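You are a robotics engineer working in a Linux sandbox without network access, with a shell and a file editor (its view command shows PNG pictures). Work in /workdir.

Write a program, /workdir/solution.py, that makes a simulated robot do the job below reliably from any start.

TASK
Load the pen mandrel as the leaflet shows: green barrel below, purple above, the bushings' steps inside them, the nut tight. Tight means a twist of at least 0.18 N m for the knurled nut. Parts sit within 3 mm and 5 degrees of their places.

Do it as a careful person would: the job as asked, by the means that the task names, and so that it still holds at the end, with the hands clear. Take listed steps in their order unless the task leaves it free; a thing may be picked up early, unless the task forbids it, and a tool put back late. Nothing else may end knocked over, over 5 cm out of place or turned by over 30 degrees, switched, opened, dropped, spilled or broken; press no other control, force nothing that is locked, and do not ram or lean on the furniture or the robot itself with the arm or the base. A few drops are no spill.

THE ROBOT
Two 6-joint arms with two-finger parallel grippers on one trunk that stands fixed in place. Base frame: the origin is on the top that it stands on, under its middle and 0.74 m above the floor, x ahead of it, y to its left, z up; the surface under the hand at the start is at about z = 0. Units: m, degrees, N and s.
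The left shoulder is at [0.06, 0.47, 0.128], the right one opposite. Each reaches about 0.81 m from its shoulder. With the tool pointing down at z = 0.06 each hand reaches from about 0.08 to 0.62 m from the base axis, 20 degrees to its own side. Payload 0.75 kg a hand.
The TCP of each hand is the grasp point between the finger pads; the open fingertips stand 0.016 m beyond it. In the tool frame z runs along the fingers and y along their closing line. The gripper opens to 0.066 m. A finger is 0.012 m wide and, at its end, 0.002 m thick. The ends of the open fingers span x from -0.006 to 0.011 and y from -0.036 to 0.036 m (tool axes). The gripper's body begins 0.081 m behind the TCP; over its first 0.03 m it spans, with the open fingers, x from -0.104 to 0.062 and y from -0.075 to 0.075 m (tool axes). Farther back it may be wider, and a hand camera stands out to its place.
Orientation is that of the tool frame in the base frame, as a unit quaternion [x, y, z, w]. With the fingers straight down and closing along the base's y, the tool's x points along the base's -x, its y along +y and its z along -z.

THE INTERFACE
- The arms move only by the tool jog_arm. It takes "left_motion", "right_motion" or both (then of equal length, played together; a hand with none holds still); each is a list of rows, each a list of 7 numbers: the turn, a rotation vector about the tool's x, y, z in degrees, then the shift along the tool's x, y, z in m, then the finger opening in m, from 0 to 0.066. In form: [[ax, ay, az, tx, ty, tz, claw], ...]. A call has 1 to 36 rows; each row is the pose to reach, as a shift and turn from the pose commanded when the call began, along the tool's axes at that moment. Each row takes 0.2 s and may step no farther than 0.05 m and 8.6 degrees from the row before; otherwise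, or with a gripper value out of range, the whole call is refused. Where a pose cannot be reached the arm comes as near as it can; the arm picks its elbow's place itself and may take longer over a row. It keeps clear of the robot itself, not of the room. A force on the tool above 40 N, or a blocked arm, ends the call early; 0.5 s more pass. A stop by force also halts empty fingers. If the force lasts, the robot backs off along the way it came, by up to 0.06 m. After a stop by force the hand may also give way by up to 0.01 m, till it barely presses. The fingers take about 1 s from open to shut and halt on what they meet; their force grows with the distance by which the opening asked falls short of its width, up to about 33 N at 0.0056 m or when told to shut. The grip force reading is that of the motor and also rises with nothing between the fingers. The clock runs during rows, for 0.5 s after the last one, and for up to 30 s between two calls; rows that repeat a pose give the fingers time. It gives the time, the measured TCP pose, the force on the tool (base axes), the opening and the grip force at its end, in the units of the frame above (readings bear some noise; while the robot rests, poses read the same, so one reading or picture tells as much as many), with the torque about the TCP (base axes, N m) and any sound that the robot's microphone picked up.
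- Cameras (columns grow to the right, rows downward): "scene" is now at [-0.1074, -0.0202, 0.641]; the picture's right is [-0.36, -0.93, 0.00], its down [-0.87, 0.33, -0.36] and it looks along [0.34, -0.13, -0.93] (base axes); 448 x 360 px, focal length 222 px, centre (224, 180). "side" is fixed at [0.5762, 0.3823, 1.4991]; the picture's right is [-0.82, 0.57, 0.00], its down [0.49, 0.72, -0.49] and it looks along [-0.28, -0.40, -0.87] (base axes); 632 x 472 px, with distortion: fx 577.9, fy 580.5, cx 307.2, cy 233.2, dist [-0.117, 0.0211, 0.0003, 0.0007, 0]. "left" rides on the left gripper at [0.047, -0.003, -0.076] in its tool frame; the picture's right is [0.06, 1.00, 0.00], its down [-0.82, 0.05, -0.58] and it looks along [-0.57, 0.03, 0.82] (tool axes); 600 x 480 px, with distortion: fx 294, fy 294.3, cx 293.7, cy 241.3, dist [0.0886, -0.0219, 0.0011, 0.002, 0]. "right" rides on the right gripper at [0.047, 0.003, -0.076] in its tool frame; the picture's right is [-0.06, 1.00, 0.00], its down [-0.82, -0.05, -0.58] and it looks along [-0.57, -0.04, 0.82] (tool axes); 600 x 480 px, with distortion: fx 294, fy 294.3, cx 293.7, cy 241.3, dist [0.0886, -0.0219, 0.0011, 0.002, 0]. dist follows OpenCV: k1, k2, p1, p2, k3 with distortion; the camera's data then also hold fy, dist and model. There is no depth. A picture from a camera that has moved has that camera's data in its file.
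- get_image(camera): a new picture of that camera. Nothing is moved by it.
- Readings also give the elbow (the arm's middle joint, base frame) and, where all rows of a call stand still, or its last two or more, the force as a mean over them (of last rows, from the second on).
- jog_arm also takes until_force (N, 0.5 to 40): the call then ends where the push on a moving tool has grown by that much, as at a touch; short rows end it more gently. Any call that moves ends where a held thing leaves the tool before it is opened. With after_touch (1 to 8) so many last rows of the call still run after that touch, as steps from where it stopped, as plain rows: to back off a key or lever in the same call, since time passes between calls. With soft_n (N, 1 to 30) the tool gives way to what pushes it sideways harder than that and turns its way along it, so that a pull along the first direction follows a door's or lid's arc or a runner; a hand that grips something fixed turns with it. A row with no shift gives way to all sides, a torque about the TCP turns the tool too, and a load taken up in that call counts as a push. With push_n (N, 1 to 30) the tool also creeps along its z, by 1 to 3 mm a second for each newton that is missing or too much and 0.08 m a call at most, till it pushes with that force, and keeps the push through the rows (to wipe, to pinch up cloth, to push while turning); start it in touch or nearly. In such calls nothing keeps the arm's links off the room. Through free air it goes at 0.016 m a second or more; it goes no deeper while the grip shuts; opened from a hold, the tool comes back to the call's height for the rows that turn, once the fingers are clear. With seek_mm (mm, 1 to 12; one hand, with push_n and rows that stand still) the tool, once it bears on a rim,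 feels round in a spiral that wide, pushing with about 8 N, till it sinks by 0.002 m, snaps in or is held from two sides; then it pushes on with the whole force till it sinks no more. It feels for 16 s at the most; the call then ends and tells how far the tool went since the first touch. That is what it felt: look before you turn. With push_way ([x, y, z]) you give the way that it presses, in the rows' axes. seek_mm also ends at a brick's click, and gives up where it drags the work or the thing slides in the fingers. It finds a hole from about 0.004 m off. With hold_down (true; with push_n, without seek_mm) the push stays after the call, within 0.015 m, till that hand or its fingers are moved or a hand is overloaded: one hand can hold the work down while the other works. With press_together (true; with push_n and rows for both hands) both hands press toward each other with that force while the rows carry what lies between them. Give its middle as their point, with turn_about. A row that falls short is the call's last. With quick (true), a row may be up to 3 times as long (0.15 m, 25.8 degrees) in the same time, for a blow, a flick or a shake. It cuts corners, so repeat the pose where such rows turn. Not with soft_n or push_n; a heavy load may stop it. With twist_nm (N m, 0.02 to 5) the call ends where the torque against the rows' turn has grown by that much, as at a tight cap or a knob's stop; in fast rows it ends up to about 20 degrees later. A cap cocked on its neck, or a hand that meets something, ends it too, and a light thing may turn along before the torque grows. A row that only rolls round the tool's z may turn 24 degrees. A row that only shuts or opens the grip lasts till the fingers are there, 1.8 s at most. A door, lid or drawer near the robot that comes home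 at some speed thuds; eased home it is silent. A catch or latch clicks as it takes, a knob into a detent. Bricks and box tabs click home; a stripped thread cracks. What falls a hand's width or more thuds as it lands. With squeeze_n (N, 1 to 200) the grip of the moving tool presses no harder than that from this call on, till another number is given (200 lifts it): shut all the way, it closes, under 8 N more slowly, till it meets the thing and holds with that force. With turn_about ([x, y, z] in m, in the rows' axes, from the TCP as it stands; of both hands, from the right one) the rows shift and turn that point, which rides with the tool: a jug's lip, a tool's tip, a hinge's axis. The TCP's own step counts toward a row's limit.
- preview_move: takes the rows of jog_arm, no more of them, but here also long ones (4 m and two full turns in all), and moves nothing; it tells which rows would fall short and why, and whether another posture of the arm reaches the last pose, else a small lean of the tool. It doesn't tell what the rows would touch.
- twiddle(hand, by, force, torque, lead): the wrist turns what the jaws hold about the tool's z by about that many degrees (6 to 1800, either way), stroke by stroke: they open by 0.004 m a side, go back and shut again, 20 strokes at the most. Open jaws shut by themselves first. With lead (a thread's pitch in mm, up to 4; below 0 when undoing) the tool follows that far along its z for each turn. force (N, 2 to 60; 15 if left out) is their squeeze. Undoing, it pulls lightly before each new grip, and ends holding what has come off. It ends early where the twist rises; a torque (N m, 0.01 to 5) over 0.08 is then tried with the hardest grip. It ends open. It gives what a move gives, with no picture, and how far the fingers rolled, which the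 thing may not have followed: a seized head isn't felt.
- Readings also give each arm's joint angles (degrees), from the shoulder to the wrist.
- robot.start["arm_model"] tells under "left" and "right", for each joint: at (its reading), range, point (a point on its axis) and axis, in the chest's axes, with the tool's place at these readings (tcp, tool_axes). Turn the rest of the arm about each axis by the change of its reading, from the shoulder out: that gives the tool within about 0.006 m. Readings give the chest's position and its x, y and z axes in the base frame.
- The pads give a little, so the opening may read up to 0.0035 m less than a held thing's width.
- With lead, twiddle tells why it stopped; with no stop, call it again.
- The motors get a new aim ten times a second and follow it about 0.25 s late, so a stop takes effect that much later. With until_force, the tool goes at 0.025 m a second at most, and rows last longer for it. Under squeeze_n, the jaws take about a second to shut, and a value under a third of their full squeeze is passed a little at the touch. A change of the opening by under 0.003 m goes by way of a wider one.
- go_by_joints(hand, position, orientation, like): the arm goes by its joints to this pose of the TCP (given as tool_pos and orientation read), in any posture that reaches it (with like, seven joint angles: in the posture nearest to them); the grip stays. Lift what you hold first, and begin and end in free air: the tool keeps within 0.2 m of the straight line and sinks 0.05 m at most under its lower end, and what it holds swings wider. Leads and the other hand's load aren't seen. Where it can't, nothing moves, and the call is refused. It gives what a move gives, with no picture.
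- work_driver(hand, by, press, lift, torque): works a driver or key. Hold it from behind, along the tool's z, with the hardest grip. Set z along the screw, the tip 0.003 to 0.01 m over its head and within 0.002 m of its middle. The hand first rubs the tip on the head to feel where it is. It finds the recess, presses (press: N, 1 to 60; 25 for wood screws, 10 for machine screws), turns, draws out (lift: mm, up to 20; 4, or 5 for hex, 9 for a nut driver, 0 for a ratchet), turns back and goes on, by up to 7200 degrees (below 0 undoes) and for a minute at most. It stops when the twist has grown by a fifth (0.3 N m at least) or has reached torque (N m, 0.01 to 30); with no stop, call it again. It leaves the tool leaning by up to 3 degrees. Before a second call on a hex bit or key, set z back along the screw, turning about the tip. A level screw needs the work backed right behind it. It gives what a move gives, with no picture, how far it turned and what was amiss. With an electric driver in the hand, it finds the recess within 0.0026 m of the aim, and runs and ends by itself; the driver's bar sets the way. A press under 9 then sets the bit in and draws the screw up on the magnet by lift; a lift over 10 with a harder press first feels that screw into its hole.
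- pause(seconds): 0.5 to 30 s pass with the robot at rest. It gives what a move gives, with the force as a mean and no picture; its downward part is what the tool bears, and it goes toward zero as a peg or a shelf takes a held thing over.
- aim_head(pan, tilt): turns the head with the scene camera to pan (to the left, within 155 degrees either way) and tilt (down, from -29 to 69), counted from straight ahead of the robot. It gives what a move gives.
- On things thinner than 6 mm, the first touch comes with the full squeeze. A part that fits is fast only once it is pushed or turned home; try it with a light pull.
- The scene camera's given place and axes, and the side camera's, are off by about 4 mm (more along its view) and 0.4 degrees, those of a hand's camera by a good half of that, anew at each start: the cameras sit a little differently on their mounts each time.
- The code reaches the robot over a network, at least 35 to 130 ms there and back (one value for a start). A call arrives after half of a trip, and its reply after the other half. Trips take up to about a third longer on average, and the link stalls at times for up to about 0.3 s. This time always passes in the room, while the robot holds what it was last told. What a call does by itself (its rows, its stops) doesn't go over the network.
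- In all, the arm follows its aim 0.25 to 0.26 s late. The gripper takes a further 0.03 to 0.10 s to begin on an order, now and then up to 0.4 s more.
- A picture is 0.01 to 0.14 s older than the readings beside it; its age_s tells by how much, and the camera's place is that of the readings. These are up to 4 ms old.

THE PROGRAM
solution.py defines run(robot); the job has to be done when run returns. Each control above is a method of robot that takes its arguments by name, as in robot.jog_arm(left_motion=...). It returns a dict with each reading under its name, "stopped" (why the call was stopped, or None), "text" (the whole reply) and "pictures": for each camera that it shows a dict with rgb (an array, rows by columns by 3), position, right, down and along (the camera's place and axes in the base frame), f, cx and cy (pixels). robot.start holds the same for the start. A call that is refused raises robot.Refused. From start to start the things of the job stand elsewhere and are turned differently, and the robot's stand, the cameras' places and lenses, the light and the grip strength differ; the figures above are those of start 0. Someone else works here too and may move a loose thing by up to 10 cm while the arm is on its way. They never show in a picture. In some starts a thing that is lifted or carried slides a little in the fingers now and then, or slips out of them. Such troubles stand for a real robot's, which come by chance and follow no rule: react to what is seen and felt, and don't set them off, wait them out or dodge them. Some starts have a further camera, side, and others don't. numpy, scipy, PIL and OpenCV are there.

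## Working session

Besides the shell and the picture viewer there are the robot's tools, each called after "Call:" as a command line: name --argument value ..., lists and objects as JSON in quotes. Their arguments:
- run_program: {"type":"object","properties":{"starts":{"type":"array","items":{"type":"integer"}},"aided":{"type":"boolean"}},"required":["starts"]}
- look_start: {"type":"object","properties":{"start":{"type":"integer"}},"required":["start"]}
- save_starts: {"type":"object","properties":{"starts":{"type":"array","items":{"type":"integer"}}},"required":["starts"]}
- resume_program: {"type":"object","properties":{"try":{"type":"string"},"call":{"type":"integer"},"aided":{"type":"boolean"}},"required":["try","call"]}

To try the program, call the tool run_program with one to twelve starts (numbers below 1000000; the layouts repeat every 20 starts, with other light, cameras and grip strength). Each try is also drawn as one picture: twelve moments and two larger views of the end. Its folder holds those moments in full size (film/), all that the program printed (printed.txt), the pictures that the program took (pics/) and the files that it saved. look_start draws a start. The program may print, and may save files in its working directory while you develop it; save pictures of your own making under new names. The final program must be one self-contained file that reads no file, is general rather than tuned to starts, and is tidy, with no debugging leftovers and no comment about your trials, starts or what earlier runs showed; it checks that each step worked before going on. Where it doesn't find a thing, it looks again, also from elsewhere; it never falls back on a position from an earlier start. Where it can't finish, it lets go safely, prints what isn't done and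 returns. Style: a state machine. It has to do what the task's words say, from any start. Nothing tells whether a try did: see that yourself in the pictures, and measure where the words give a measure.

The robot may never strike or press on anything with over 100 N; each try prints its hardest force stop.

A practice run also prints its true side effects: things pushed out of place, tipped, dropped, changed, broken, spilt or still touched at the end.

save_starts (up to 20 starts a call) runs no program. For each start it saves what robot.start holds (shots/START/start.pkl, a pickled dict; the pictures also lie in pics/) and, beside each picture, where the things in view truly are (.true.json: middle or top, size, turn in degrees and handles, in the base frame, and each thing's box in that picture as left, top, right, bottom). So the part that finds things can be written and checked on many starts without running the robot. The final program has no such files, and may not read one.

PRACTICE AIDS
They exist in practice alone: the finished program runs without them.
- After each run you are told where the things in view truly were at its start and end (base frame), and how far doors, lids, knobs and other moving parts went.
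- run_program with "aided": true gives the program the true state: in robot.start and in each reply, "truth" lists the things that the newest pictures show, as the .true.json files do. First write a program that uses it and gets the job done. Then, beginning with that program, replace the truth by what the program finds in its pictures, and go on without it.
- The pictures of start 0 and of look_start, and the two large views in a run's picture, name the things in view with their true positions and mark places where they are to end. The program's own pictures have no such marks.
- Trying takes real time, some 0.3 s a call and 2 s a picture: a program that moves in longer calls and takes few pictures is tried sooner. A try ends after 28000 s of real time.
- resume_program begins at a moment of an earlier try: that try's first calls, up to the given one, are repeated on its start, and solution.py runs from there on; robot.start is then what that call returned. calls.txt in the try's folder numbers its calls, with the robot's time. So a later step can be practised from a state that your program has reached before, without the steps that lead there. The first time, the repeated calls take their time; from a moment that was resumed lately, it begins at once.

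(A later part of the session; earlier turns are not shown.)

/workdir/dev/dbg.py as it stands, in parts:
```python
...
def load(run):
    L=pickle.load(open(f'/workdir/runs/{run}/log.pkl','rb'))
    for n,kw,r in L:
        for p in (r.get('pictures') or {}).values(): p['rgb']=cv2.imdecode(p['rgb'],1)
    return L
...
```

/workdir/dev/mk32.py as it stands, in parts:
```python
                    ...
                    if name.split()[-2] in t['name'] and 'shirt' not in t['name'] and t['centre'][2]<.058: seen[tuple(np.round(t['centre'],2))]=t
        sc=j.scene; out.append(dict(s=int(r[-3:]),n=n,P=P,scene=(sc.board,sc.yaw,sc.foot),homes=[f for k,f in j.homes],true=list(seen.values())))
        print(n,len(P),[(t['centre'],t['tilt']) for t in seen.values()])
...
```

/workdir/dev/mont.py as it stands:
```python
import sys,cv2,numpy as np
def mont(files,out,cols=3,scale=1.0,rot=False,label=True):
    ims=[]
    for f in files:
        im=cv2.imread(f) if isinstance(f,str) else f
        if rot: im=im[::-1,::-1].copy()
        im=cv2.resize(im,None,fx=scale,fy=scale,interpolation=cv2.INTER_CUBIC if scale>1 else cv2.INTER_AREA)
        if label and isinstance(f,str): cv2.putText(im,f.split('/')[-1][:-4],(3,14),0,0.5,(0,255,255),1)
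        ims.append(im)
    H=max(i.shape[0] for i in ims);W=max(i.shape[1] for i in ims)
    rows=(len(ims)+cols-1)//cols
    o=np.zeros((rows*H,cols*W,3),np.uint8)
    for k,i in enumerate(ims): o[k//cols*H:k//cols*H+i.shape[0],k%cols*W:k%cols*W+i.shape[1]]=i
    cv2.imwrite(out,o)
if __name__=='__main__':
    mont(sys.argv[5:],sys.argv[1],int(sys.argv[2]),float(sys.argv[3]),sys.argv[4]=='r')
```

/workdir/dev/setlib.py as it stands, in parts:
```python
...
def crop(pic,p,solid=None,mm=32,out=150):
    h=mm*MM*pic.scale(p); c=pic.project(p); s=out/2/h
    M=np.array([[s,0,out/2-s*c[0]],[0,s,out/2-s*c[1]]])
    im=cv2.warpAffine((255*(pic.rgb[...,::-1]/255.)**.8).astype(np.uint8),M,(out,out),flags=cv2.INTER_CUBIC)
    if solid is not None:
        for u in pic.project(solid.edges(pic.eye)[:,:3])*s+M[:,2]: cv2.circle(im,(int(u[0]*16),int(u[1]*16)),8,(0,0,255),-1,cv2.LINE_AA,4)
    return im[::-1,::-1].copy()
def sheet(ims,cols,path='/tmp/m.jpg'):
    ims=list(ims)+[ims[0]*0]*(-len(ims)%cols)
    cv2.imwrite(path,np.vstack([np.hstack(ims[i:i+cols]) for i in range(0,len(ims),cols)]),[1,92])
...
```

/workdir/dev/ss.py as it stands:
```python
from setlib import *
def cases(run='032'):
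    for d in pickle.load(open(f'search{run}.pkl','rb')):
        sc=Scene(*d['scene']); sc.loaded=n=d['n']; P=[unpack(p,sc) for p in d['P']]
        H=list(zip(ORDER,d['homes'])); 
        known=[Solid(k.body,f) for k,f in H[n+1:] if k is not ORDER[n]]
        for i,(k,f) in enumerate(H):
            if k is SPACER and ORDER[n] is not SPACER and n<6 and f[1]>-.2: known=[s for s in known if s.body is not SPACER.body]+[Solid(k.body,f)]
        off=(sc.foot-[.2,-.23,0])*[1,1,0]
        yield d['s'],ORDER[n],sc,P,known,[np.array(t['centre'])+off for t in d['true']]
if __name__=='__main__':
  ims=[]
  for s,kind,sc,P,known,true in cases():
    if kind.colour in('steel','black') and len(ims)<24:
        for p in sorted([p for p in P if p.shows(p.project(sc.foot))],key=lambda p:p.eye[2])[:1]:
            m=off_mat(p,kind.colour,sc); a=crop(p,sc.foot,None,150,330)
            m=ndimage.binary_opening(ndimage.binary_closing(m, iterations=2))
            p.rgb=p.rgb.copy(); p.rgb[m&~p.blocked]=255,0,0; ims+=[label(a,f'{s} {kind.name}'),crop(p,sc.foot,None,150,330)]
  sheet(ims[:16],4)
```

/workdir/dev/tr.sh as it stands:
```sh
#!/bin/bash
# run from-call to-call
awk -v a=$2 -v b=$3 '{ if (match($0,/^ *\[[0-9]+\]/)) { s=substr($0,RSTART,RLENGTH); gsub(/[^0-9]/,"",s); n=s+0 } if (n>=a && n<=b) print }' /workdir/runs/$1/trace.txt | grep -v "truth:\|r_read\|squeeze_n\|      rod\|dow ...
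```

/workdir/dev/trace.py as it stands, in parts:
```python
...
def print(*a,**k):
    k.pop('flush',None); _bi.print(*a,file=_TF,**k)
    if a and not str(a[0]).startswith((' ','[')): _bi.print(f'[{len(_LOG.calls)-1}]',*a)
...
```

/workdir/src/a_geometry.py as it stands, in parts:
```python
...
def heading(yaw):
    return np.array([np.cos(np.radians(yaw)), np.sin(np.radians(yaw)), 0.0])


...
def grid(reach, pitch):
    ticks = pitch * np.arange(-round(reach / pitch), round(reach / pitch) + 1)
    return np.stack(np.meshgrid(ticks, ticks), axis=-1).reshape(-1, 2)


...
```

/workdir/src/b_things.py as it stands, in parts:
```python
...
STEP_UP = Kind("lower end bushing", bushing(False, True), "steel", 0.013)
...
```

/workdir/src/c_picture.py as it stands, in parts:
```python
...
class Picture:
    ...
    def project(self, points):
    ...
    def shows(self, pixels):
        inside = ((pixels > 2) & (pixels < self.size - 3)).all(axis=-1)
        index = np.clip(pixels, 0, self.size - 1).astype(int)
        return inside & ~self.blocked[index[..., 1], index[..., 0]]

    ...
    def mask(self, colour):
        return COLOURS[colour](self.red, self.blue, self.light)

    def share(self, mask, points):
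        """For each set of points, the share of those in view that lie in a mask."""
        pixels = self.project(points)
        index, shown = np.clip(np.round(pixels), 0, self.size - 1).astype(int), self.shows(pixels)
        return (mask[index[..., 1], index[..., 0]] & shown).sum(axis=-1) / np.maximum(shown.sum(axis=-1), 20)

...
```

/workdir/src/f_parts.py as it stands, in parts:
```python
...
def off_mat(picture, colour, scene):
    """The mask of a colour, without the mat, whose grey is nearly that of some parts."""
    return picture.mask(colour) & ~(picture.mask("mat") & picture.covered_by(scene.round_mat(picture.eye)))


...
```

Call:
run_program --starts '[225,226,227,228,229,230]' --aided true

```text
start 225: the program ran to its end; ended at 1136 s after 1121 calls; force stops 0; side effects: none; picture: runs/034_start225/film.png
truly, at the start (base frame, m): green pen barrel middle [0.235, -0.37, 0.041], turned 90.0 degrees; purple pen barrel middle [0.235, -0.09, 0.036], turned 90.0 degrees; black spacer middle [0.165, -0.34, 0.024], turned 90.0 degrees; knurled nut middle [0.2, -0.46, 0.023], turned -90.0 degrees; mandrel leaflet middle [0.429, -0.304, 0.133], turned -82.0 degrees; blue t-shirt middle [0.342, 0.233, 0.031]; mandrel stand middle [0.2, -0.23, 0.126], turned -90.0 degrees; mandrel parts board middle [0.2, -0.23, 0.013], turned -90.0 degrees; folded green t-shirt middle [0.095, 0.195, 0.031], turned -89.0 degrees
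truly, at the end (base frame, m): green pen barrel middle [0.2, -0.23, 0.111], turned -71.0 degrees; purple pen barrel middle [0.2, -0.229, 0.174], turned 164.0 degrees; knurled nut middle [0.2, -0.46, 0.023], turned -90.0 degrees; mandrel stand middle [0.2, -0.23, 0.126], turned -90.0 degrees; mandrel parts board middle [0.2, -0.23, 0.013], turned -90.0 degrees; mandrel leaflet middle [0.429, -0.304, 0.133], turned -82.0 degrees; blue t-shirt middle [0.342, 0.233, 0.031]; folded green t-shirt middle [0.095, 0.195, 0.031], turned -89.0 degrees
[289] TEST drop green barrel
[491] TEST drop purple barrel
[658] TEST drop upper end bushing
[866] there is no room to turn the upper end bushing
[912] the part left the fingers
[1017] no upper end bushing is to be had
[1121] no upper end bushing is to be had
[1121] Not done: upper end bushing, black spacer, knurled nut

start 226: the program ran to its end; ended at 475 s after 497 calls; force stops 0; side effects: none; picture: runs/034_start226/film.png
truly, at the start (base frame, m): green pen barrel middle [0.235, -0.37, 0.041], turned 90.0 degrees; purple pen barrel middle [0.235, -0.09, 0.036], turned 90.0 degrees; black spacer middle [0.165, -0.34, 0.024], turned 90.0 degrees; knurled nut middle [0.2, -0.46, 0.023], turned -90.0 degrees; mandrel leaflet middle [0.436, -0.315, 0.133], turned -97.0 degrees; blue t-shirt middle [0.342, 0.233, 0.031]; mandrel stand middle [0.2, -0.23, 0.126], turned -90.0 degrees; red t-shirt middle [0.668, -0.323, 0.031]; mandrel parts board middle [0.2, -0.23, 0.013], turned -90.0 degrees; folded green t-shirt middle [0.095, 0.195, 0.031], turned -89.0 degrees; folded green t-shirt middle [0.105, 0.199, 0.01], turned -91.0 degrees
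truly, at the end (base frame, m): green pen barrel middle [0.235, -0.37, 0.041], turned 90.0 degrees; purple pen barrel middle [0.235, -0.09, 0.036], turned 90.0 degrees; black spacer middle [0.2, -0.23, 0.06], turned 147.0 degrees; knurled nut middle [0.2, -0.46, 0.023], turned -90.0 degrees; mandrel stand middle [0.2, -0.23, 0.126], turned -90.0 degrees; mandrel parts board middle [0.2, -0.23, 0.013], turned -90.0 degrees; mandrel leaflet middle [0.436, -0.315, 0.133], turned -97.0 degrees; blue t-shirt middle [0.342, 0.233, 0.031]; folded green t-shirt middle [0.095, 0.195, 0.031], turned -89.0 degrees; folded green t-shirt middle [0.105, 0.199, 0.01], turned -91.0 degrees
[44] TEST drop black spacer
[300] TEST drop lower end bushing
[399] no lower end bushing is to be had
[497] no lower end bushing is to be had
[497] Not done: lower end bushing, green barrel, double bushing, purple barrel, upper end bushing, black spacer, knurled nut

start 227: the program ran to its end; ended at 791 s after 794 calls; force stops 0; side effects: none; picture: runs/034_start227/film.png
truly, at the start (base frame, m): black spacer middle [0.165, -0.12, 0.024], turned 90.0 degrees; end bushing middle [0.165, -0.4, 0.025], turned 90.0 degrees; green pen barrel middle [0.235, -0.37, 0.041], turned 90.0 degrees; double bushing middle [0.165, 0.0, 0.03], turned 90.0 degrees; purple pen barrel middle [0.235, -0.09, 0.036], turned 90.0 degrees; end bushing middle [0.165, -0.06, 0.027], turned 90.0 degrees; black spacer middle [0.165, -0.34, 0.024], turned 90.0 degrees; knurled nut middle [0.2, -0.46, 0.023], turned -90.0 degrees; mandrel leaflet middle [0.419, -0.269, 0.133], turned -91.0 degrees; blue t-shirt middle [0.342, 0.233, 0.031]; red t-shirt middle [0.668, -0.323, 0.031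]; mandrel stand middle [0.2, -0.23, 0.126], turned -90.0 degrees; mandrel parts board middle [0.2, -0.23, 0.013], turned -90.0 degrees; folded green t-shirt middle [0.095, 0.195, 0.031], turned -89.0 degrees; folded green t-shirt middle [0.105, 0.199, 0.01], turned -91.0 degrees
truly, at the end (base frame, m): black spacer middle [0.165, -0.12, 0.024], turned 90.0 degrees; end bushing middle [0.2, -0.23, 0.08], turned 96.0 degrees; green pen barrel middle [0.201, -0.23, 0.111], turned 132.0 degrees; double bushing middle [0.234, -0.751, 0.008], turned -120.0 degrees; purple pen barrel middle [0.235, -0.09, 0.036], turned 90.0 degrees; end bushing middle [0.166, -0.06, 0.027], turned 92.0 degrees; black spacer middle [0.2, -0.23, 0.06], turned 60.0 degrees; knurled nut middle [0.2, -0.46, 0.023], turned -90.0 degrees; blue t-shirt middle [0.342, 0.233, 0.031]; folded green t-shirt middle [0.095, 0.195, 0.031], turned -89.0 degrees; folded green t-shirt middle [0.105, 0.199, 0.01], turned -91.0 degrees
[43] TEST drop black spacer
[464] TEST drop double bushing
[666] what was taken for the double bushing is not there
[666] no double bushing is to be had
[794] what was taken for the double bushing is not there
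[794] no double bushing is to be had
[794] Not done: double bushing, purple barrel, upper end bushing, black spacer, knurled nut

start 228: the program ran to its end; ended at 989 s after 864 calls; force stops 0; side effects: none; picture: runs/034_start228/film.png
truly, at the start (base frame, m): black spacer middle [0.165, -0.12, 0.024], turned 90.0 degrees; end bushing middle [0.165, -0.4, 0.025], turned 90.0 degrees; green pen barrel middle [0.235, -0.37, 0.041], turned 90.0 degrees; double bushing middle [0.165, 0.0, 0.03], turned 90.0 degrees; purple pen barrel middle [0.235, -0.09, 0.036], turned 90.0 degrees; end bushing middle [0.165, -0.06, 0.027], turned 90.0 degrees; black spacer middle [0.165, -0.34, 0.024], turned 90.0 degrees; knurled nut middle [0.2, -0.46, 0.023], turned -90.0 degrees; mandrel leaflet middle [0.421, -0.331, 0.133], turned -95.0 degrees; blue t-shirt middle [0.342, 0.233, 0.031]; mandrel stand middle [0.2, -0.23, 0.126], turned -90.0 degrees; red t-shirt middle [0.668, -0.323, 0.031]; mandrel parts board middle [0.2, -0.23, 0.013], turned -90.0 degrees; folded green t-shirt middle [0.095, 0.195, 0.031], turned -89.0 degrees; folded green t-shirt middle [0.105, 0.199, 0.01], turned -91.0 degrees
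truly, at the end (base frame, m): black spacer middle [0.165, -0.12, 0.024], turned 90.0 degrees; end bushing middle [0.164, -0.401, 0.025], turned 91.0 degrees; green pen barrel middle [0.235, -0.37, 0.041], turned 90.0 degrees; double bushing middle [0.165, 0.0, 0.03], turned 90.0 degrees; purple pen barrel middle [0.235, -0.09, 0.036], turned 90.0 degrees; end bushing middle [0.165, -0.06, 0.027], turned 90.0 degrees; black spacer middle [0.179, -0.392, 0.024], turned -143.0 degrees; knurled nut middle [0.2, -0.46, 0.023], turned -90.0 degrees; mandrel stand middle [0.2, -0.23, 0.126], turned -90.0 degrees; mandrel leaflet middle [0.421, -0.331, 0.133], turned -95.0 degrees; blue t-shirt middle [0.342, 0.233, 0.031]; mandrel parts board middle [0.2, -0.23, 0.013], turned -90.0 degrees; folded green t-shirt middle [0.095, 0.195, 0.031], turned -89.0 degrees; folded green t-shirt middle [0.105, 0.199, 0.01], turned -91.0 degrees
[42] TEST drop black spacer
[236] the black spacer does not go on the rod
[258] the black spacer is not on the rod
[410] the hand did not get where it was sent
[566] the hand did not get where it was sent
[795] there is no room to turn the black spacer
[857] there is no room to turn the black spacer
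[864] Not done: black spacer, lower end bushing, green barrel, double bushing, purple barrel, upper end bushing, black spacer, knurled nut

start 229: the program ran to its end; ended at 1280 s after 1141 calls; force stops 0; side effects: none; picture: runs/034_start229/film.png
truly, at the start (base frame, m): black spacer middle [0.165, -0.12, 0.024], turned 90.0 degrees; end bushing middle [0.165, -0.4, 0.025], turned 90.0 degrees; green pen barrel middle [0.235, -0.37, 0.041], turned 90.0 degrees; double bushing middle [0.165, 0.0, 0.03], turned 90.0 degrees; purple pen barrel middle [0.235, -0.09, 0.036], turned 90.0 degrees; end bushing middle [0.165, -0.06, 0.027], turned 90.0 degrees; black spacer middle [0.165, -0.34, 0.024], turned 90.0 degrees; knurled nut middle [0.2, -0.46, 0.023], turned -90.0 degrees; mandrel leaflet middle [0.425, -0.275, 0.133], turned -87.0 degrees; blue t-shirt middle [0.342, 0.233, 0.031]; mandrel stand middle [0.2, -0.23, 0.126], turned -90.0 degrees; red t-shirt middle [0.668, -0.323, 0.031]; mandrel parts board middle [0.2, -0.23, 0.013], turned -90.0 degrees; folded green t-shirt middle [0.095, 0.195, 0.031], turned -89.0 degrees; folded green t-shirt middle [0.105, 0.199, 0.01], turned -91.0 degrees
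truly, at the end (base frame, m): black spacer middle [0.2, -0.23, 0.22], turned 37.0 degrees; end bushing middle [0.2, -0.23, 0.08], turned 61.0 degrees; green pen barrel middle [0.2, -0.23, 0.111], turned 133.0 degrees; double bushing middle [0.2, -0.23, 0.145], turned 61.0 degrees; purple pen barrel middle [0.201, -0.23, 0.174], turned 98.0 degrees; end bushing middle [0.2, -0.23, 0.199], turned 67.0 degrees; black spacer middle [0.2, -0.23, 0.06], turned -71.0 degrees; knurled nut middle [0.2, -0.23, 0.244], turned -131.0 degrees; mandrel stand middle [0.2, -0.23, 0.126], turned -90.0 degrees; mandrel parts board middle [0.2, -0.23, 0.013], turned -90.0 degrees; blue t-shirt middle [0.342, 0.233, 0.031]; mandrel leaflet middle [0.425, -0.275, 0.133], turned -87.0 degrees; folded green t-shirt middle [0.095, 0.195, 0.031], turned -89.0 degrees; folded green t-shirt middle [0.105, 0.199, 0.01], turned -91.0 degrees
[45] TEST drop black spacer
[408] TEST drop lower end bushing
[702] TEST drop black spacer
[889] TEST drop knurled nut
[1141] TEST OK

start 230: the program ran to its end; ended at 398 s after 458 calls; force stops 0; side effects: none; picture: runs/034_start230/film.png
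truly, at the start (base frame, m): black spacer middle [0.165, -0.12, 0.024], turned 90.0 degrees; green pen barrel middle [0.235, -0.37, 0.041], turned 90.0 degrees; double bushing middle [0.165, 0.0, 0.03], turned 90.0 degrees; purple pen barrel middle [0.235, -0.09, 0.036], turned 90.0 degrees; black spacer middle [0.165, -0.34, 0.024], turned 90.0 degrees; knurled nut middle [0.2, -0.46, 0.023], turned -90.0 degrees; mandrel leaflet middle [0.437, -0.287, 0.133], turned -83.0 degrees; blue t-shirt middle [0.342, 0.233, 0.031]; mandrel stand middle [0.2, -0.23, 0.126], turned -90.0 degrees; mandrel parts board middle [0.2, -0.23, 0.013], turned -90.0 degrees; folded green t-shirt middle [0.095, 0.195, 0.031], turned -89.0 degrees
truly, at the end (base frame, m): black spacer middle [0.165, -0.12, 0.024], turned 90.0 degrees; end bushing middle [0.322, -0.375, 0.008], turned 161.0 degrees; green pen barrel middle [0.235, -0.37, 0.041], turned 90.0 degrees; purple pen barrel middle [0.235, -0.09, 0.036], turned 90.0 degrees; black spacer middle [0.2, -0.23, 0.06], turned 95.0 degrees; knurled nut middle [0.2, -0.46, 0.023], turned -90.0 degrees; mandrel leaflet middle [0.437, -0.287, 0.133], turned -83.0 degrees; mandrel stand middle [0.2, -0.23, 0.126], turned -90.0 degrees; mandrel parts board middle [0.2, -0.23, 0.013], turned -90.0 degrees; blue t-shirt middle [0.342, 0.233, 0.031]; folded green t-shirt middle [0.095, 0.195, 0.031], turned -89.0 degrees
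[195] TEST drop lower end bushing
[326] what was taken for the lower end bushing is not there
[326] no lower end bushing is to be had
[458] what was taken for the lower end bushing is not there
[458] no lower end bushing is to be had
[458] Not done: lower end bushing, green barrel, double bushing, purple barrel, upper end bushing, black spacer, knurled nut
```

```bash
cd /workdir/dev; ./tr.sh 034_start225 760 1017 150 | grep -v "settle\|t=.* choose\|line_up"; ./tr.sh 034_start226 300 399; ./tr.sh 034_start227 560 666| grep -v "settle\|t=.* choose\|line_up"; ./tr.sh 034_start230 290 326
```

```text
[787] t=761.2 approach upper end bushing
      gap 1.5      hold swing -90 lean 27 edge -0.5 LIES -107
      locate_fallen 0.72 by [-0.8  0.6  0. ]
      gap 2.4      hold swing -90 lean 27 edge -0.5 LIES -107
[792] t=803.5 pick_up upper end bushing
      locate_fallen 0.73 by [ 0. -0.  0.]
[802] t=814.1 carry upper end bushing
[802] t=814.1 lay_out upper end bushing
      bare 21 []
there is no room to turn the upper end bushing
[866] t=891.3 recover upper end bushing
[866] t=891.3 get_clear upper end bushing
[867] t=892.7 carry upper end bushing
[867] t=892.7 lay_out upper end bushing
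the part left the fingers
[912] t=948.9 recover upper end bushing
[912] t=948.9 get_clear upper end bushing
[915] t=953.3 take_stock upper end bushing
      rise upper end bushing None
[917] t=959.4 search upper end bushing
      bare 25 [-80]
      fallen 0.17 [ 0.204 -0.873  0.008] -> [ 0.205 -0.886  0.002] tilt 90 yaw 172
      fallen 0.16 [ 0.154 -0.821  0.008] -> [ 0.147 -0.81   0.005] tilt 90 yaw 10
      fallen 0.25 [ 0.081 -0.661  0.008] -> [ 0.083 -0.658  0.009] tilt 180 yaw -18
      fallen 0.21 [ 0.104 -0.918  0.008] -> [ 0.1   -0.93   0.006] tilt 90 yaw 75
      fallen 0.14 [ 0.266 -0.804  0.008] -> [ 0.267 -0.818  0.005] tilt 90 yaw 85
no upper end bushing is to be had
[1017] t=1028.2 recover upper end bushing
[1017] t=1028.2 get_clear upper end bushing
   [300] {} p [ 0.19   -0.257   0.2963] f [-2.5, -4.3, -4.6] tz -0.04 w 0.0196 ['heard: thud']
TEST drop lower end bushing
[300] t=308.2 recover lower end bushing
[300] t=308.2 get_clear lower end bushing
[302] t=311.0 take_stock lower end bushing
      rise lower end bushing None
[304] t=314.9 search lower end bushing
      bare 24 [-40, -50, -80, -70, -60, -30]
      fallen 0.24 [ 0.102 -0.915  0.008] -> [ 0.096 -0.926  0.006] tilt 90 yaw -112
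      fallen 0.17 [ 0.049 -0.784  0.008] -> [ 0.055 -0.779  0.015] tilt 90 yaw 180
      fallen 0.22 [ 0.207 -0.742  0.008] -> [ 0.205 -0.742  0.002] tilt 0 yaw 0
      fallen 0.27 [ 0.074 -0.658  0.008] -> [ 0.075 -0.656  0.009] tilt 0 yaw 0
      fallen 0.18 [ 0.183 -0.762  0.008] -> [ 0.183 -0.762  0.   ] tilt 0 yaw 0
[399] t=374.7 choose lower end bushing
no lower end bushing is to be had
[399] t=374.7 recover lower end bushing
[399] t=374.7 get_clear lower end bushing
[592] t=568.5 approach double bushing
      gap 111.7      hold swing 0 lean 27 edge -0.5 LIES -36
      locate_fallen 0.64 by [-0.2  1.2 -0. ]
      gap 111.4      hold swing 0 lean 27 edge -0.5 LIES -36
[621] t=585.8 pick_up double bushing
      locate_fallen 0.62 by [ 0. -0.  0.]
[631] t=595.7 carry double bushing
[631] t=595.7 lay_out double bushing
[632] t=595.7 put_down double bushing
   [636] {'until_force': 15} p [ 0.2261 -0.7556  0.0219] f [0.0, -1.2, 5.3] tz 0.17 w 0.0146 
      fallen 0.50 [ 0.226 -0.757  0.008] -> [ 0.228 -0.756  0.008] tilt 90 yaw 150
      true [([0.234, -0.751, 0.008], 90)]
[662] t=626.5 approach double bushing
      gap 64.4      hold swing 0 lean -32 edge -0.5 LIES -150
      locate_fallen 0.43 by [ 0. -0.  0.]
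what was taken for the double bushing is not there
no double bushing is to be had
[666] t=647.9 recover double bushing
[666] t=647.9 get_clear double bushing
[322] t=233.0 choose lower end bushing
[322] t=233.0 approach lower end bushing
      gap 5.3      hold swing 0 lean -32 edge -0.5 LIES -129
      locate_fallen 0.40 by [-5.4  2.8 -0. ]
what was taken for the lower end bushing is not there
[326] t=255.1 choose lower end bushing
no lower end bushing is to be had
[326] t=255.1 recover lower end bushing
[326] t=255.1 get_clear lower end bushing
```

```bash
cd /workdir/dev; ./tr.sh 034_start228 42 864 200 | grep -v "settle True\|t=.* choose\|line_up\|get_clear\|recover\|take_stock\|fallen 0.[012]"
```

```text
   [42] {} p [ 0.1659 -0.3386  0.2648] f [-1.8, -3.3, -4.6] tz -0.03 w 0.0224 ['heard: thud']
TEST drop black spacer
      rise black spacer None
[46] t=74.4 search black spacer
      bare 24 []
      fallen 0.90 [ 0.166 -0.121  0.03 ] -> [ 0.167 -0.12   0.025] tilt 0 yaw 0
      fallen 0.76 [ 0.167 -0.12   0.025] -> [ 0.167 -0.119  0.024] tilt 0 yaw 0
      true [([0.165, -0.12, 0.024], 0), ([0.167, -0.344, 0.028], 34)]
      fallen 0.92 [ 0.169 -0.345  0.028] -> [ 0.169 -0.345  0.027] tilt 30 yaw -58
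      fallen 0.80 [ 0.169 -0.345  0.027] -> [ 0.169 -0.344  0.027] tilt 33 yaw -58
      true [([0.165, -0.12, 0.024], 0), ([0.167, -0.344, 0.028], 34)]
[189] t=220.8 approach black spacer
      gap 5.2      hold swing 0 lean 40 edge -3.6 LIES -107
      locate_fallen 0.98 by [-1.2  0.6  0. ]
      gap 19.3      hold swing 0 lean 14 edge -0.5 LIES -107
[221] t=247.7 pick_up black spacer
      locate_fallen 0.90 by [ 0.5 -0.8  0. ]
[227] t=254.2 carry black spacer
      held 0.65 foot by [-1.4  0.1  6.6] axis [-41.7  -0. ] -> [-48.3   0. ]
[230] t=262.8 thread black spacer
   [235] {'until_force': 18} p [ 0.1936 -0.2444  0.2541] f [0.9, -0.2, 8.2] tz -0.03 w 0.0177 
   [236] {'until_force': 18} p [ 0.1942 -0.2421  0.2541] f [-4.6, -4.7, 21.1] tz 0.0 w 0.0177 
the black spacer does not go on the rod
[237] t=271.7 carry black spacer
      held 0.61 foot by [ 0.1  0.  -0.2] axis [-48.3   0. ] -> [-48.3   0. ]
[239] t=273.8 thread black spacer
   [246] {'until_force': 18} p [ 0.1944 -0.2436  0.2544] f [1.6, 2.2, 7.8] tz 0.04 w 0.0177 
[246] t=281.7 feel_in black spacer
   [247] {'push_n': 8, 'seek_mm': 4} p [ 0.1926 -0.2504  0.1713] f [-0.1, -0.6, 3.1] tz 0.0 w 0.0177 ['the right tool went since the first touch: [-0.0018, -0.0068, -0.0828]']
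[247] t=301.5 lower black spacer
[247] t=301.5 lean_to black spacer
   [248] {'until_force': 18} p [ 0.192  -0.2504  0.1922] f [1.4, 1.2, -5.3] tz -0.01 w 0.0177 
   [254] {'until_force': 18} p [ 0.1927 -0.2508  0.1183] f [-0.8, 0.2, 4.0] tz 0.04 w 0.0179 
[254] t=313.4 let_go black spacer
[256] t=316.7 check black spacer
      rise black spacer None
the black spacer is not on the rod
      rise black spacer None
[262] t=323.3 search black spacer
      bare 23 []
      fallen 0.91 [ 0.168 -0.12   0.028] -> [ 0.167 -0.12   0.024] tilt 0 yaw 0
      fallen 0.77 [ 0.167 -0.12   0.024] -> [ 0.167 -0.119  0.024] tilt 0 yaw 0
      true [([0.165, -0.12, 0.024], 0), ([0.179, -0.391, 0.024], 90)]
      fallen 0.80 [ 0.18  -0.393  0.026] -> [ 0.181 -0.393  0.023] tilt 90 yaw 128
   [410] {} p [ 0.1655 -0.3765  0.1057] f [0.8, 3.0, 2.8] tz -0.12 w 0.0657 ["right hand out of reach, approached as far as the arm can: row 14 (row 14: the arm would meet the robot's body; short by 0
the hand did not get where it was sent
      rise black spacer None
[415] t=488.6 search black spacer
      bare 24 []
      fallen 0.89 [ 0.167 -0.121  0.03 ] -> [ 0.167 -0.12   0.024] tilt 0 yaw 0
      fallen 0.78 [ 0.167 -0.12   0.024] -> [ 0.167 -0.119  0.023] tilt 0 yaw 0
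      true [([0.165, -0.12, 0.024], 0), ([0.179, -0.391, 0.024], 90)]
      fallen 0.82 [ 0.181 -0.392  0.016] -> [ 0.18  -0.393  0.023] tilt 90 yaw 128
   [566] {} p [ 0.1687 -0.3791  0.1056] f [0.0, -1.4, 4.0] tz -0.13 w 0.0656 ["right hand out of reach, approached as far as the arm can: row 14 (row 14: the arm would meet the robot's body; short by 
the hand did not get where it was sent
      rise black spacer None
[571] t=654.2 search black spacer
      bare 24 []
      fallen 0.90 [ 0.167 -0.121  0.03 ] -> [ 0.167 -0.12   0.025] tilt 0 yaw 0
      fallen 0.76 [ 0.167 -0.12   0.025] -> [ 0.167 -0.119  0.024] tilt 0 yaw 0
      true [([0.165, -0.12, 0.024], 0), ([0.179, -0.391, 0.024], 90)]
      fallen 0.85 [ 0.18  -0.393  0.026] -> [ 0.18  -0.392  0.023] tilt 90 yaw -53
      fallen 0.84 [ 0.18  -0.392  0.023] -> [ 0.18  -0.392  0.023] tilt 90 yaw -53
      true [([0.165, -0.12, 0.024], 0), ([0.179, -0.391, 0.024], 90)]
[722] t=808.2 approach black spacer
      gap 1.1      hold swing 90 lean 0 edge -0.5 LIES 5
      locate_fallen 0.83 by [ 0.4 -0.6  0. ]
      gap 1.0      hold swing 90 lean 0 edge -0.5 LIES 5
[727] t=824.4 pick_up black spacer
      locate_fallen 0.76 by [0.3 1.1 0. ]
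[737] t=834.4 carry black spacer
[737] t=834.4 lay_out black spacer
      bare 19 []
there is no room to turn the black spacer
[796] t=902.8 carry black spacer
[796] t=902.8 lay_out black spacer
      bare 20 []
there is no room to turn the black spacer
[857] t=972.4 give_up black spacer
[857] t=972.4 put_down black spacer
   [861] {'until_force': 15} p [ 0.1831 -0.391   0.0424] f [-1.3, -0.2, -1.4] tz -0.04 w 0.0194 ["stopped in row 4 (right hand): the force on the tool changed by as much as was asked; the commanded po
Not done: black spacer, lower end bushing, green barrel, double bushing, purple barrel, upper end bushing, black spacer, knurled nut
```

```bash
cd /workdir/dev; cat > /tmp/q2.py <<'E'
import pickle,sys,numpy as np
L=pickle.load(open(f'/workdir/runs/{sys.argv[1]}/log.pkl','rb')); last=None
for k in range(int(sys.argv[2]),int(sys.argv[3])+1):
    n,kw,r=L[k]
    T=[(t['centre'],t['tilt']) for t in r.get('truth') or [] if sys.argv[4] in t['name']]
    if T and T!=last: print(k,n,T); last=T
E
python /tmp/q2.py 034_start226 298 400 "end bush" | head; python /tmp/q2.py 034_start225 900 1000 "end bush" | head; python /tmp/q2.py 034_start228 220 250 "spacer"; cd ../runs; python ../dev/mont.py /tmp/m.jpg 4 0.75 n $(ls 034_start228/ov*{held,rod}* | sort | head -4) $(ls 034_start228/ov*locf* | head -2) $(ls 034_start227/ov*{locf,fallen}* | sort| tail -5 | head -3) $(ls 034_start230/ov*{locf,fallen}* | sort| head -3)
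```

```text
298 jog_arm [([0.165, -0.4, 0.025], 0)]
299 jog_arm [([0.166, -0.4, 0.044], 0)]
300 jog_arm [([0.333, -0.272, 0.008], 90)]
304 get_image [([0.333, -0.272, 0.008], 90), ([0.165, -0.06, 0.027], 180)]
312 get_image [([0.333, -0.272, 0.008], 90)]
320 get_image [([0.333, -0.272, 0.008], 90), ([0.165, -0.06, 0.027], 180)]
324 get_image [([0.333, -0.272, 0.008], 90)]
332 get_image [([0.333, -0.272, 0.008], 90), ([0.165, -0.06, 0.027], 180)]
340 get_image [([0.333, -0.272, 0.008], 90)]
375 get_image [([0.165, -0.06, 0.027], 180)]
900 jog_arm [([0.247, -0.654, 0.28], 91)]
903 jog_arm [([0.138, -0.721, 0.279], 92)]
904 get_image [([0.138, -0.721, 0.28], 92)]
906 jog_arm [([0.166, -0.81, 0.275], 91)]
909 jog_arm [([0.289, -0.744, 0.275], 91)]
912 jog_arm [([0.494, -0.537, 0.008], 90)]
913 jog_arm [([0.502, -0.524, 0.008], 90)]
917 get_image [([0.2, -0.23, 0.08], 0)]
925 get_image [([0.502, -0.524, 0.008], 90)]
933 get_image [([0.2, -0.23, 0.08], 0)]
220 preview_move [([0.165, -0.12, 0.024], 0), ([0.167, -0.344, 0.028], 34)]
226 jog_arm [([0.165, -0.12, 0.024], 0), ([0.167, -0.344, 0.028], 31)]
227 jog_arm [([0.165, -0.12, 0.024], 0), ([0.168, -0.342, 0.048], 31)]
228 jog_arm [([0.165, -0.12, 0.024], 0), ([0.181, -0.29, 0.283], 22)]
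229 jog_arm [([0.165, -0.12, 0.024], 0), ([0.199, -0.231, 0.285], 1)]
231 jog_arm [([0.165, -0.12, 0.024], 0), ([0.196, -0.239, 0.252], 13)]
232 jog_arm [([0.165, -0.12, 0.024], 0), ([0.196, -0.238, 0.253], 12)]
233 jog_arm [([0.165, -0.12, 0.024], 0), ([0.195, -0.238, 0.253], 12)]
234 jog_arm [([0.165, -0.12, 0.024], 0), ([0.195, -0.239, 0.253], 12)]
235 jog_arm [([0.165, -0.12, 0.024], 0), ([0.195, -0.239, 0.245], 13)]
236 jog_arm [([0.165, -0.12, 0.024], 0), ([0.196, -0.236, 0.245], 15)]
237 jog_arm [([0.165, -0.12, 0.024], 0), ([0.2, -0.236, 0.284], 12)]
238 jog_arm [([0.165, -0.12, 0.024], 0), ([0.193, -0.241, 0.26], 11)]
240 jog_arm [([0.165, -0.12, 0.024], 0), ([0.197, -0.237, 0.253], 13)]
241 jog_arm [([0.165, -0.12, 0.024], 0), ([0.196, -0.237, 0.253], 13)]
242 jog_arm [([0.165, -0.12, 0.024], 0), ([0.196, -0.238, 0.254], 12)]
243 jog_arm [([0.165, -0.12, 0.024], 0), ([0.197, -0.238, 0.253], 12)]
244 jog_arm [([0.165, -0.12, 0.024], 0), ([0.195, -0.238, 0.253], 12)]
245 jog_arm [([0.165, -0.12, 0.024], 0), ([0.196, -0.238, 0.254], 12)]
246 jog_arm [([0.165, -0.12, 0.024], 0), ([0.196, -0.238, 0.245], 13)]
247 jog_arm [([0.165, -0.12, 0.024], 0), ([0.194, -0.245, 0.162], 13)]
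248 jog_arm [([0.165, -0.12, 0.024], 0), ([0.193, -0.245, 0.183], 12)]
250 jog_arm [([0.165, -0.12, 0.024], 0), ([0.193, -0.244, 0.183], 6)]
```

View /tmp/m.jpg

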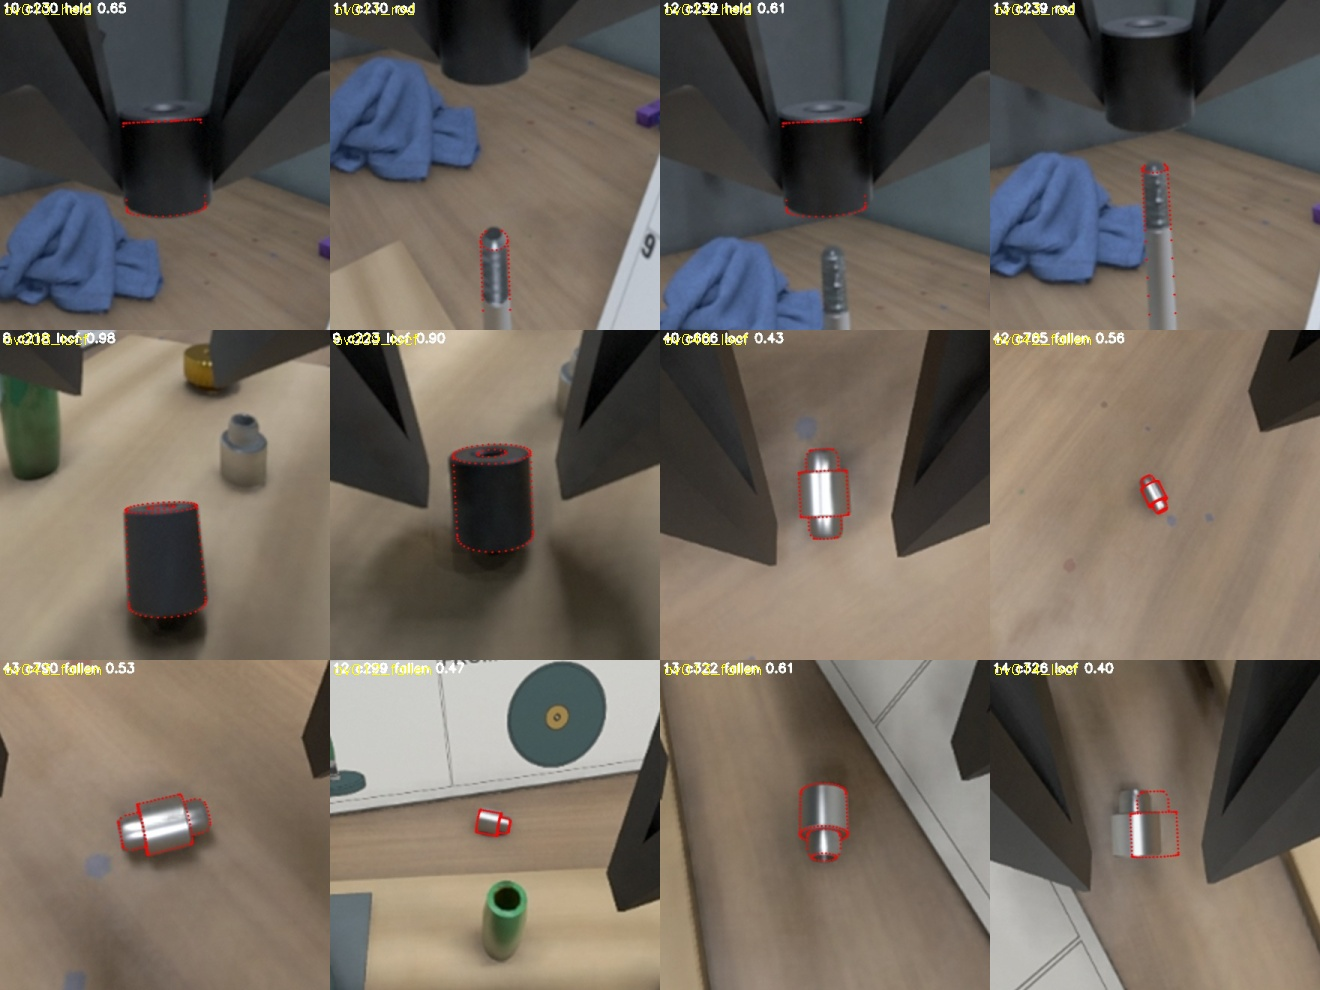

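```bash
cd /workdir/dev; sed -i 's/scene=(sc.board,sc.yaw,sc.foot)/scene=(sc.board,sc.yaw,sc.foot,getattr(sc,"leaflet",None))/' mk32.py; python mk32.py 034; cat > s3.py <<'E'
from ss import *
sh=np.array([.06,-.47,0]); ims=[]; done=set()
for s,kind,sc,P,known,true in cases('034'):
    if s==226 and kind is STEP_UP:
        q=[t for t in true if t[0]>.3][0]
        for p in [p for p in P if p.shows(p.project(q))]:
            m=off_mat(p,'steel',sc); a=crop(p,q,None,50,200); p.rgb=p.rgb.copy(); p.rgb[m]=p.rgb[m]*[1,.5,.5]; ims+=[a,crop(p,q,None,50,200)]
    if s in done: continue
    done.add(s); place=sh+heading(-50)*.33; pts=np.array([place+[*g,0] for g in grid(.1,.01)]); o=[]
    for p in P:
        if p.shows(p.project(place)):
            uv=p.project(pts); uv=uv[p.shows(uv)].astype(int); r,b=p.red[uv[:,1],uv[:,0]],p.blue[uv[:,1],uv[:,0]]
            o.append('%.2f(r%.2f %.2f b%.2f %.2f)'%(p.share(p.mask('wood'),pts),np.median(r),r.std(),np.median(b),b.std()))
    print(s,*o)
sheet(ims,6)
E
python s3.py
```

```text
/workdir/runs/034_start225 []
2 25 [([0.299, -0.384, 0.017], 110)]
4 25 [([0.294, -0.178, 0.018], 117)]
5 25 [([0.148, -0.113, 0.022], 90)]
/workdir/runs/034_start226 []
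0 24 [([0.189, -0.261, 0.048], 0), ([0.165, -0.12, 0.024], 0)]
1 24 [([0.333, -0.272, 0.008], 90), ([0.165, -0.06, 0.027], 180)]
/workdir/runs/034_start227 []
0 24 [([0.165, -0.12, 0.024], 0), ([0.195, -0.365, 0.023], 90)]
3 24 [([-0.03, -0.093, 0.008], 90)]
/workdir/runs/034_start228 []
0 24 [([0.165, -0.12, 0.024], 0), ([0.167, -0.344, 0.028], 34)]
/workdir/runs/034_start229 []
0 25 [([0.165, -0.12, 0.024], 0), ([0.238, -0.314, 0.023], 90)]
1 25 [([0.206, -0.308, 0.025], 0), ([0.165, -0.06, 0.027], 180)]
6 25 [([0.214, -0.032, 0.023], 90)]
7 25 [([0.321, -0.463, 0.011], 46)]
/workdir/runs/034_start230 []
1 25 [([0.322, -0.375, 0.008], 90), ([0.165, -0.06, 0.027], 180)]
225 0.94(r0.14 0.02 b-0.20 0.03) 1.00(r0.23 0.02 b-0.26 0.03) 1.00(r0.23 0.02 b-0.26 0.03) 0.98(r0.14 0.02 b-0.19 0.03) 0.92(r0.13 0.02 b-0.18 0.03) 0.76(r0.12 0.02 b-0.18 0.04)
226 1.00(r0.19 0.02 b-0.21 0.03) 1.00(r0.22 0.02 b-0.26 0.03) 1.00(r0.23 0.02 b-0.26 0.03) 1.00(r0.19 0.02 b-0.20 0.02) 1.00(r0.19 0.02 b-0.20 0.03) 0.99(r0.18 0.02 b-0.20 0.03)
227 1.00(r0.19 0.02 b-0.21 0.02) 1.00(r0.23 0.01 b-0.25 0.02) 1.00(r0.23 0.02 b-0.25 0.03) 1.00(r0.18 0.01 b-0.20 0.02) 1.00(r0.18 0.02 b-0.19 0.02) 1.00(r0.17 0.02 b-0.20 0.03)
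228 0.97(r0.13 0.01 b-0.12 0.02) 1.00(r0.22 0.01 b-0.24 0.02) 1.00(r0.22 0.02 b-0.25 0.03) 0.85(r0.12 0.01 b-0.10 0.02) 0.86(r0.12 0.01 b-0.10 0.02) 0.80(r0.12 0.02 b-0.10 0.03)
229 1.00(r0.16 0.02 b-0.20 0.03) 1.00(r0.23 0.01 b-0.25 0.03) 1.00(r0.23 0.02 b-0.26 0.03) 1.00(r0.16 0.01 b-0.18 0.02) 0.99(r0.15 0.02 b-0.18 0.02) 1.00(r0.15 0.02 b-0.18 0.03)
230 1.00(r0.17 0.02 b-0.21 0.03) 1.00(r0.23 0.01 b-0.25 0.02) 1.00(r0.23 0.02 b-0.25 0.03) 1.00(r0.16 0.01 b-0.19 0.02) 1.00(r0.16 0.01 b-0.19 0.03) 1.00(r0.16 0.02 b-0.19 0.03)
```

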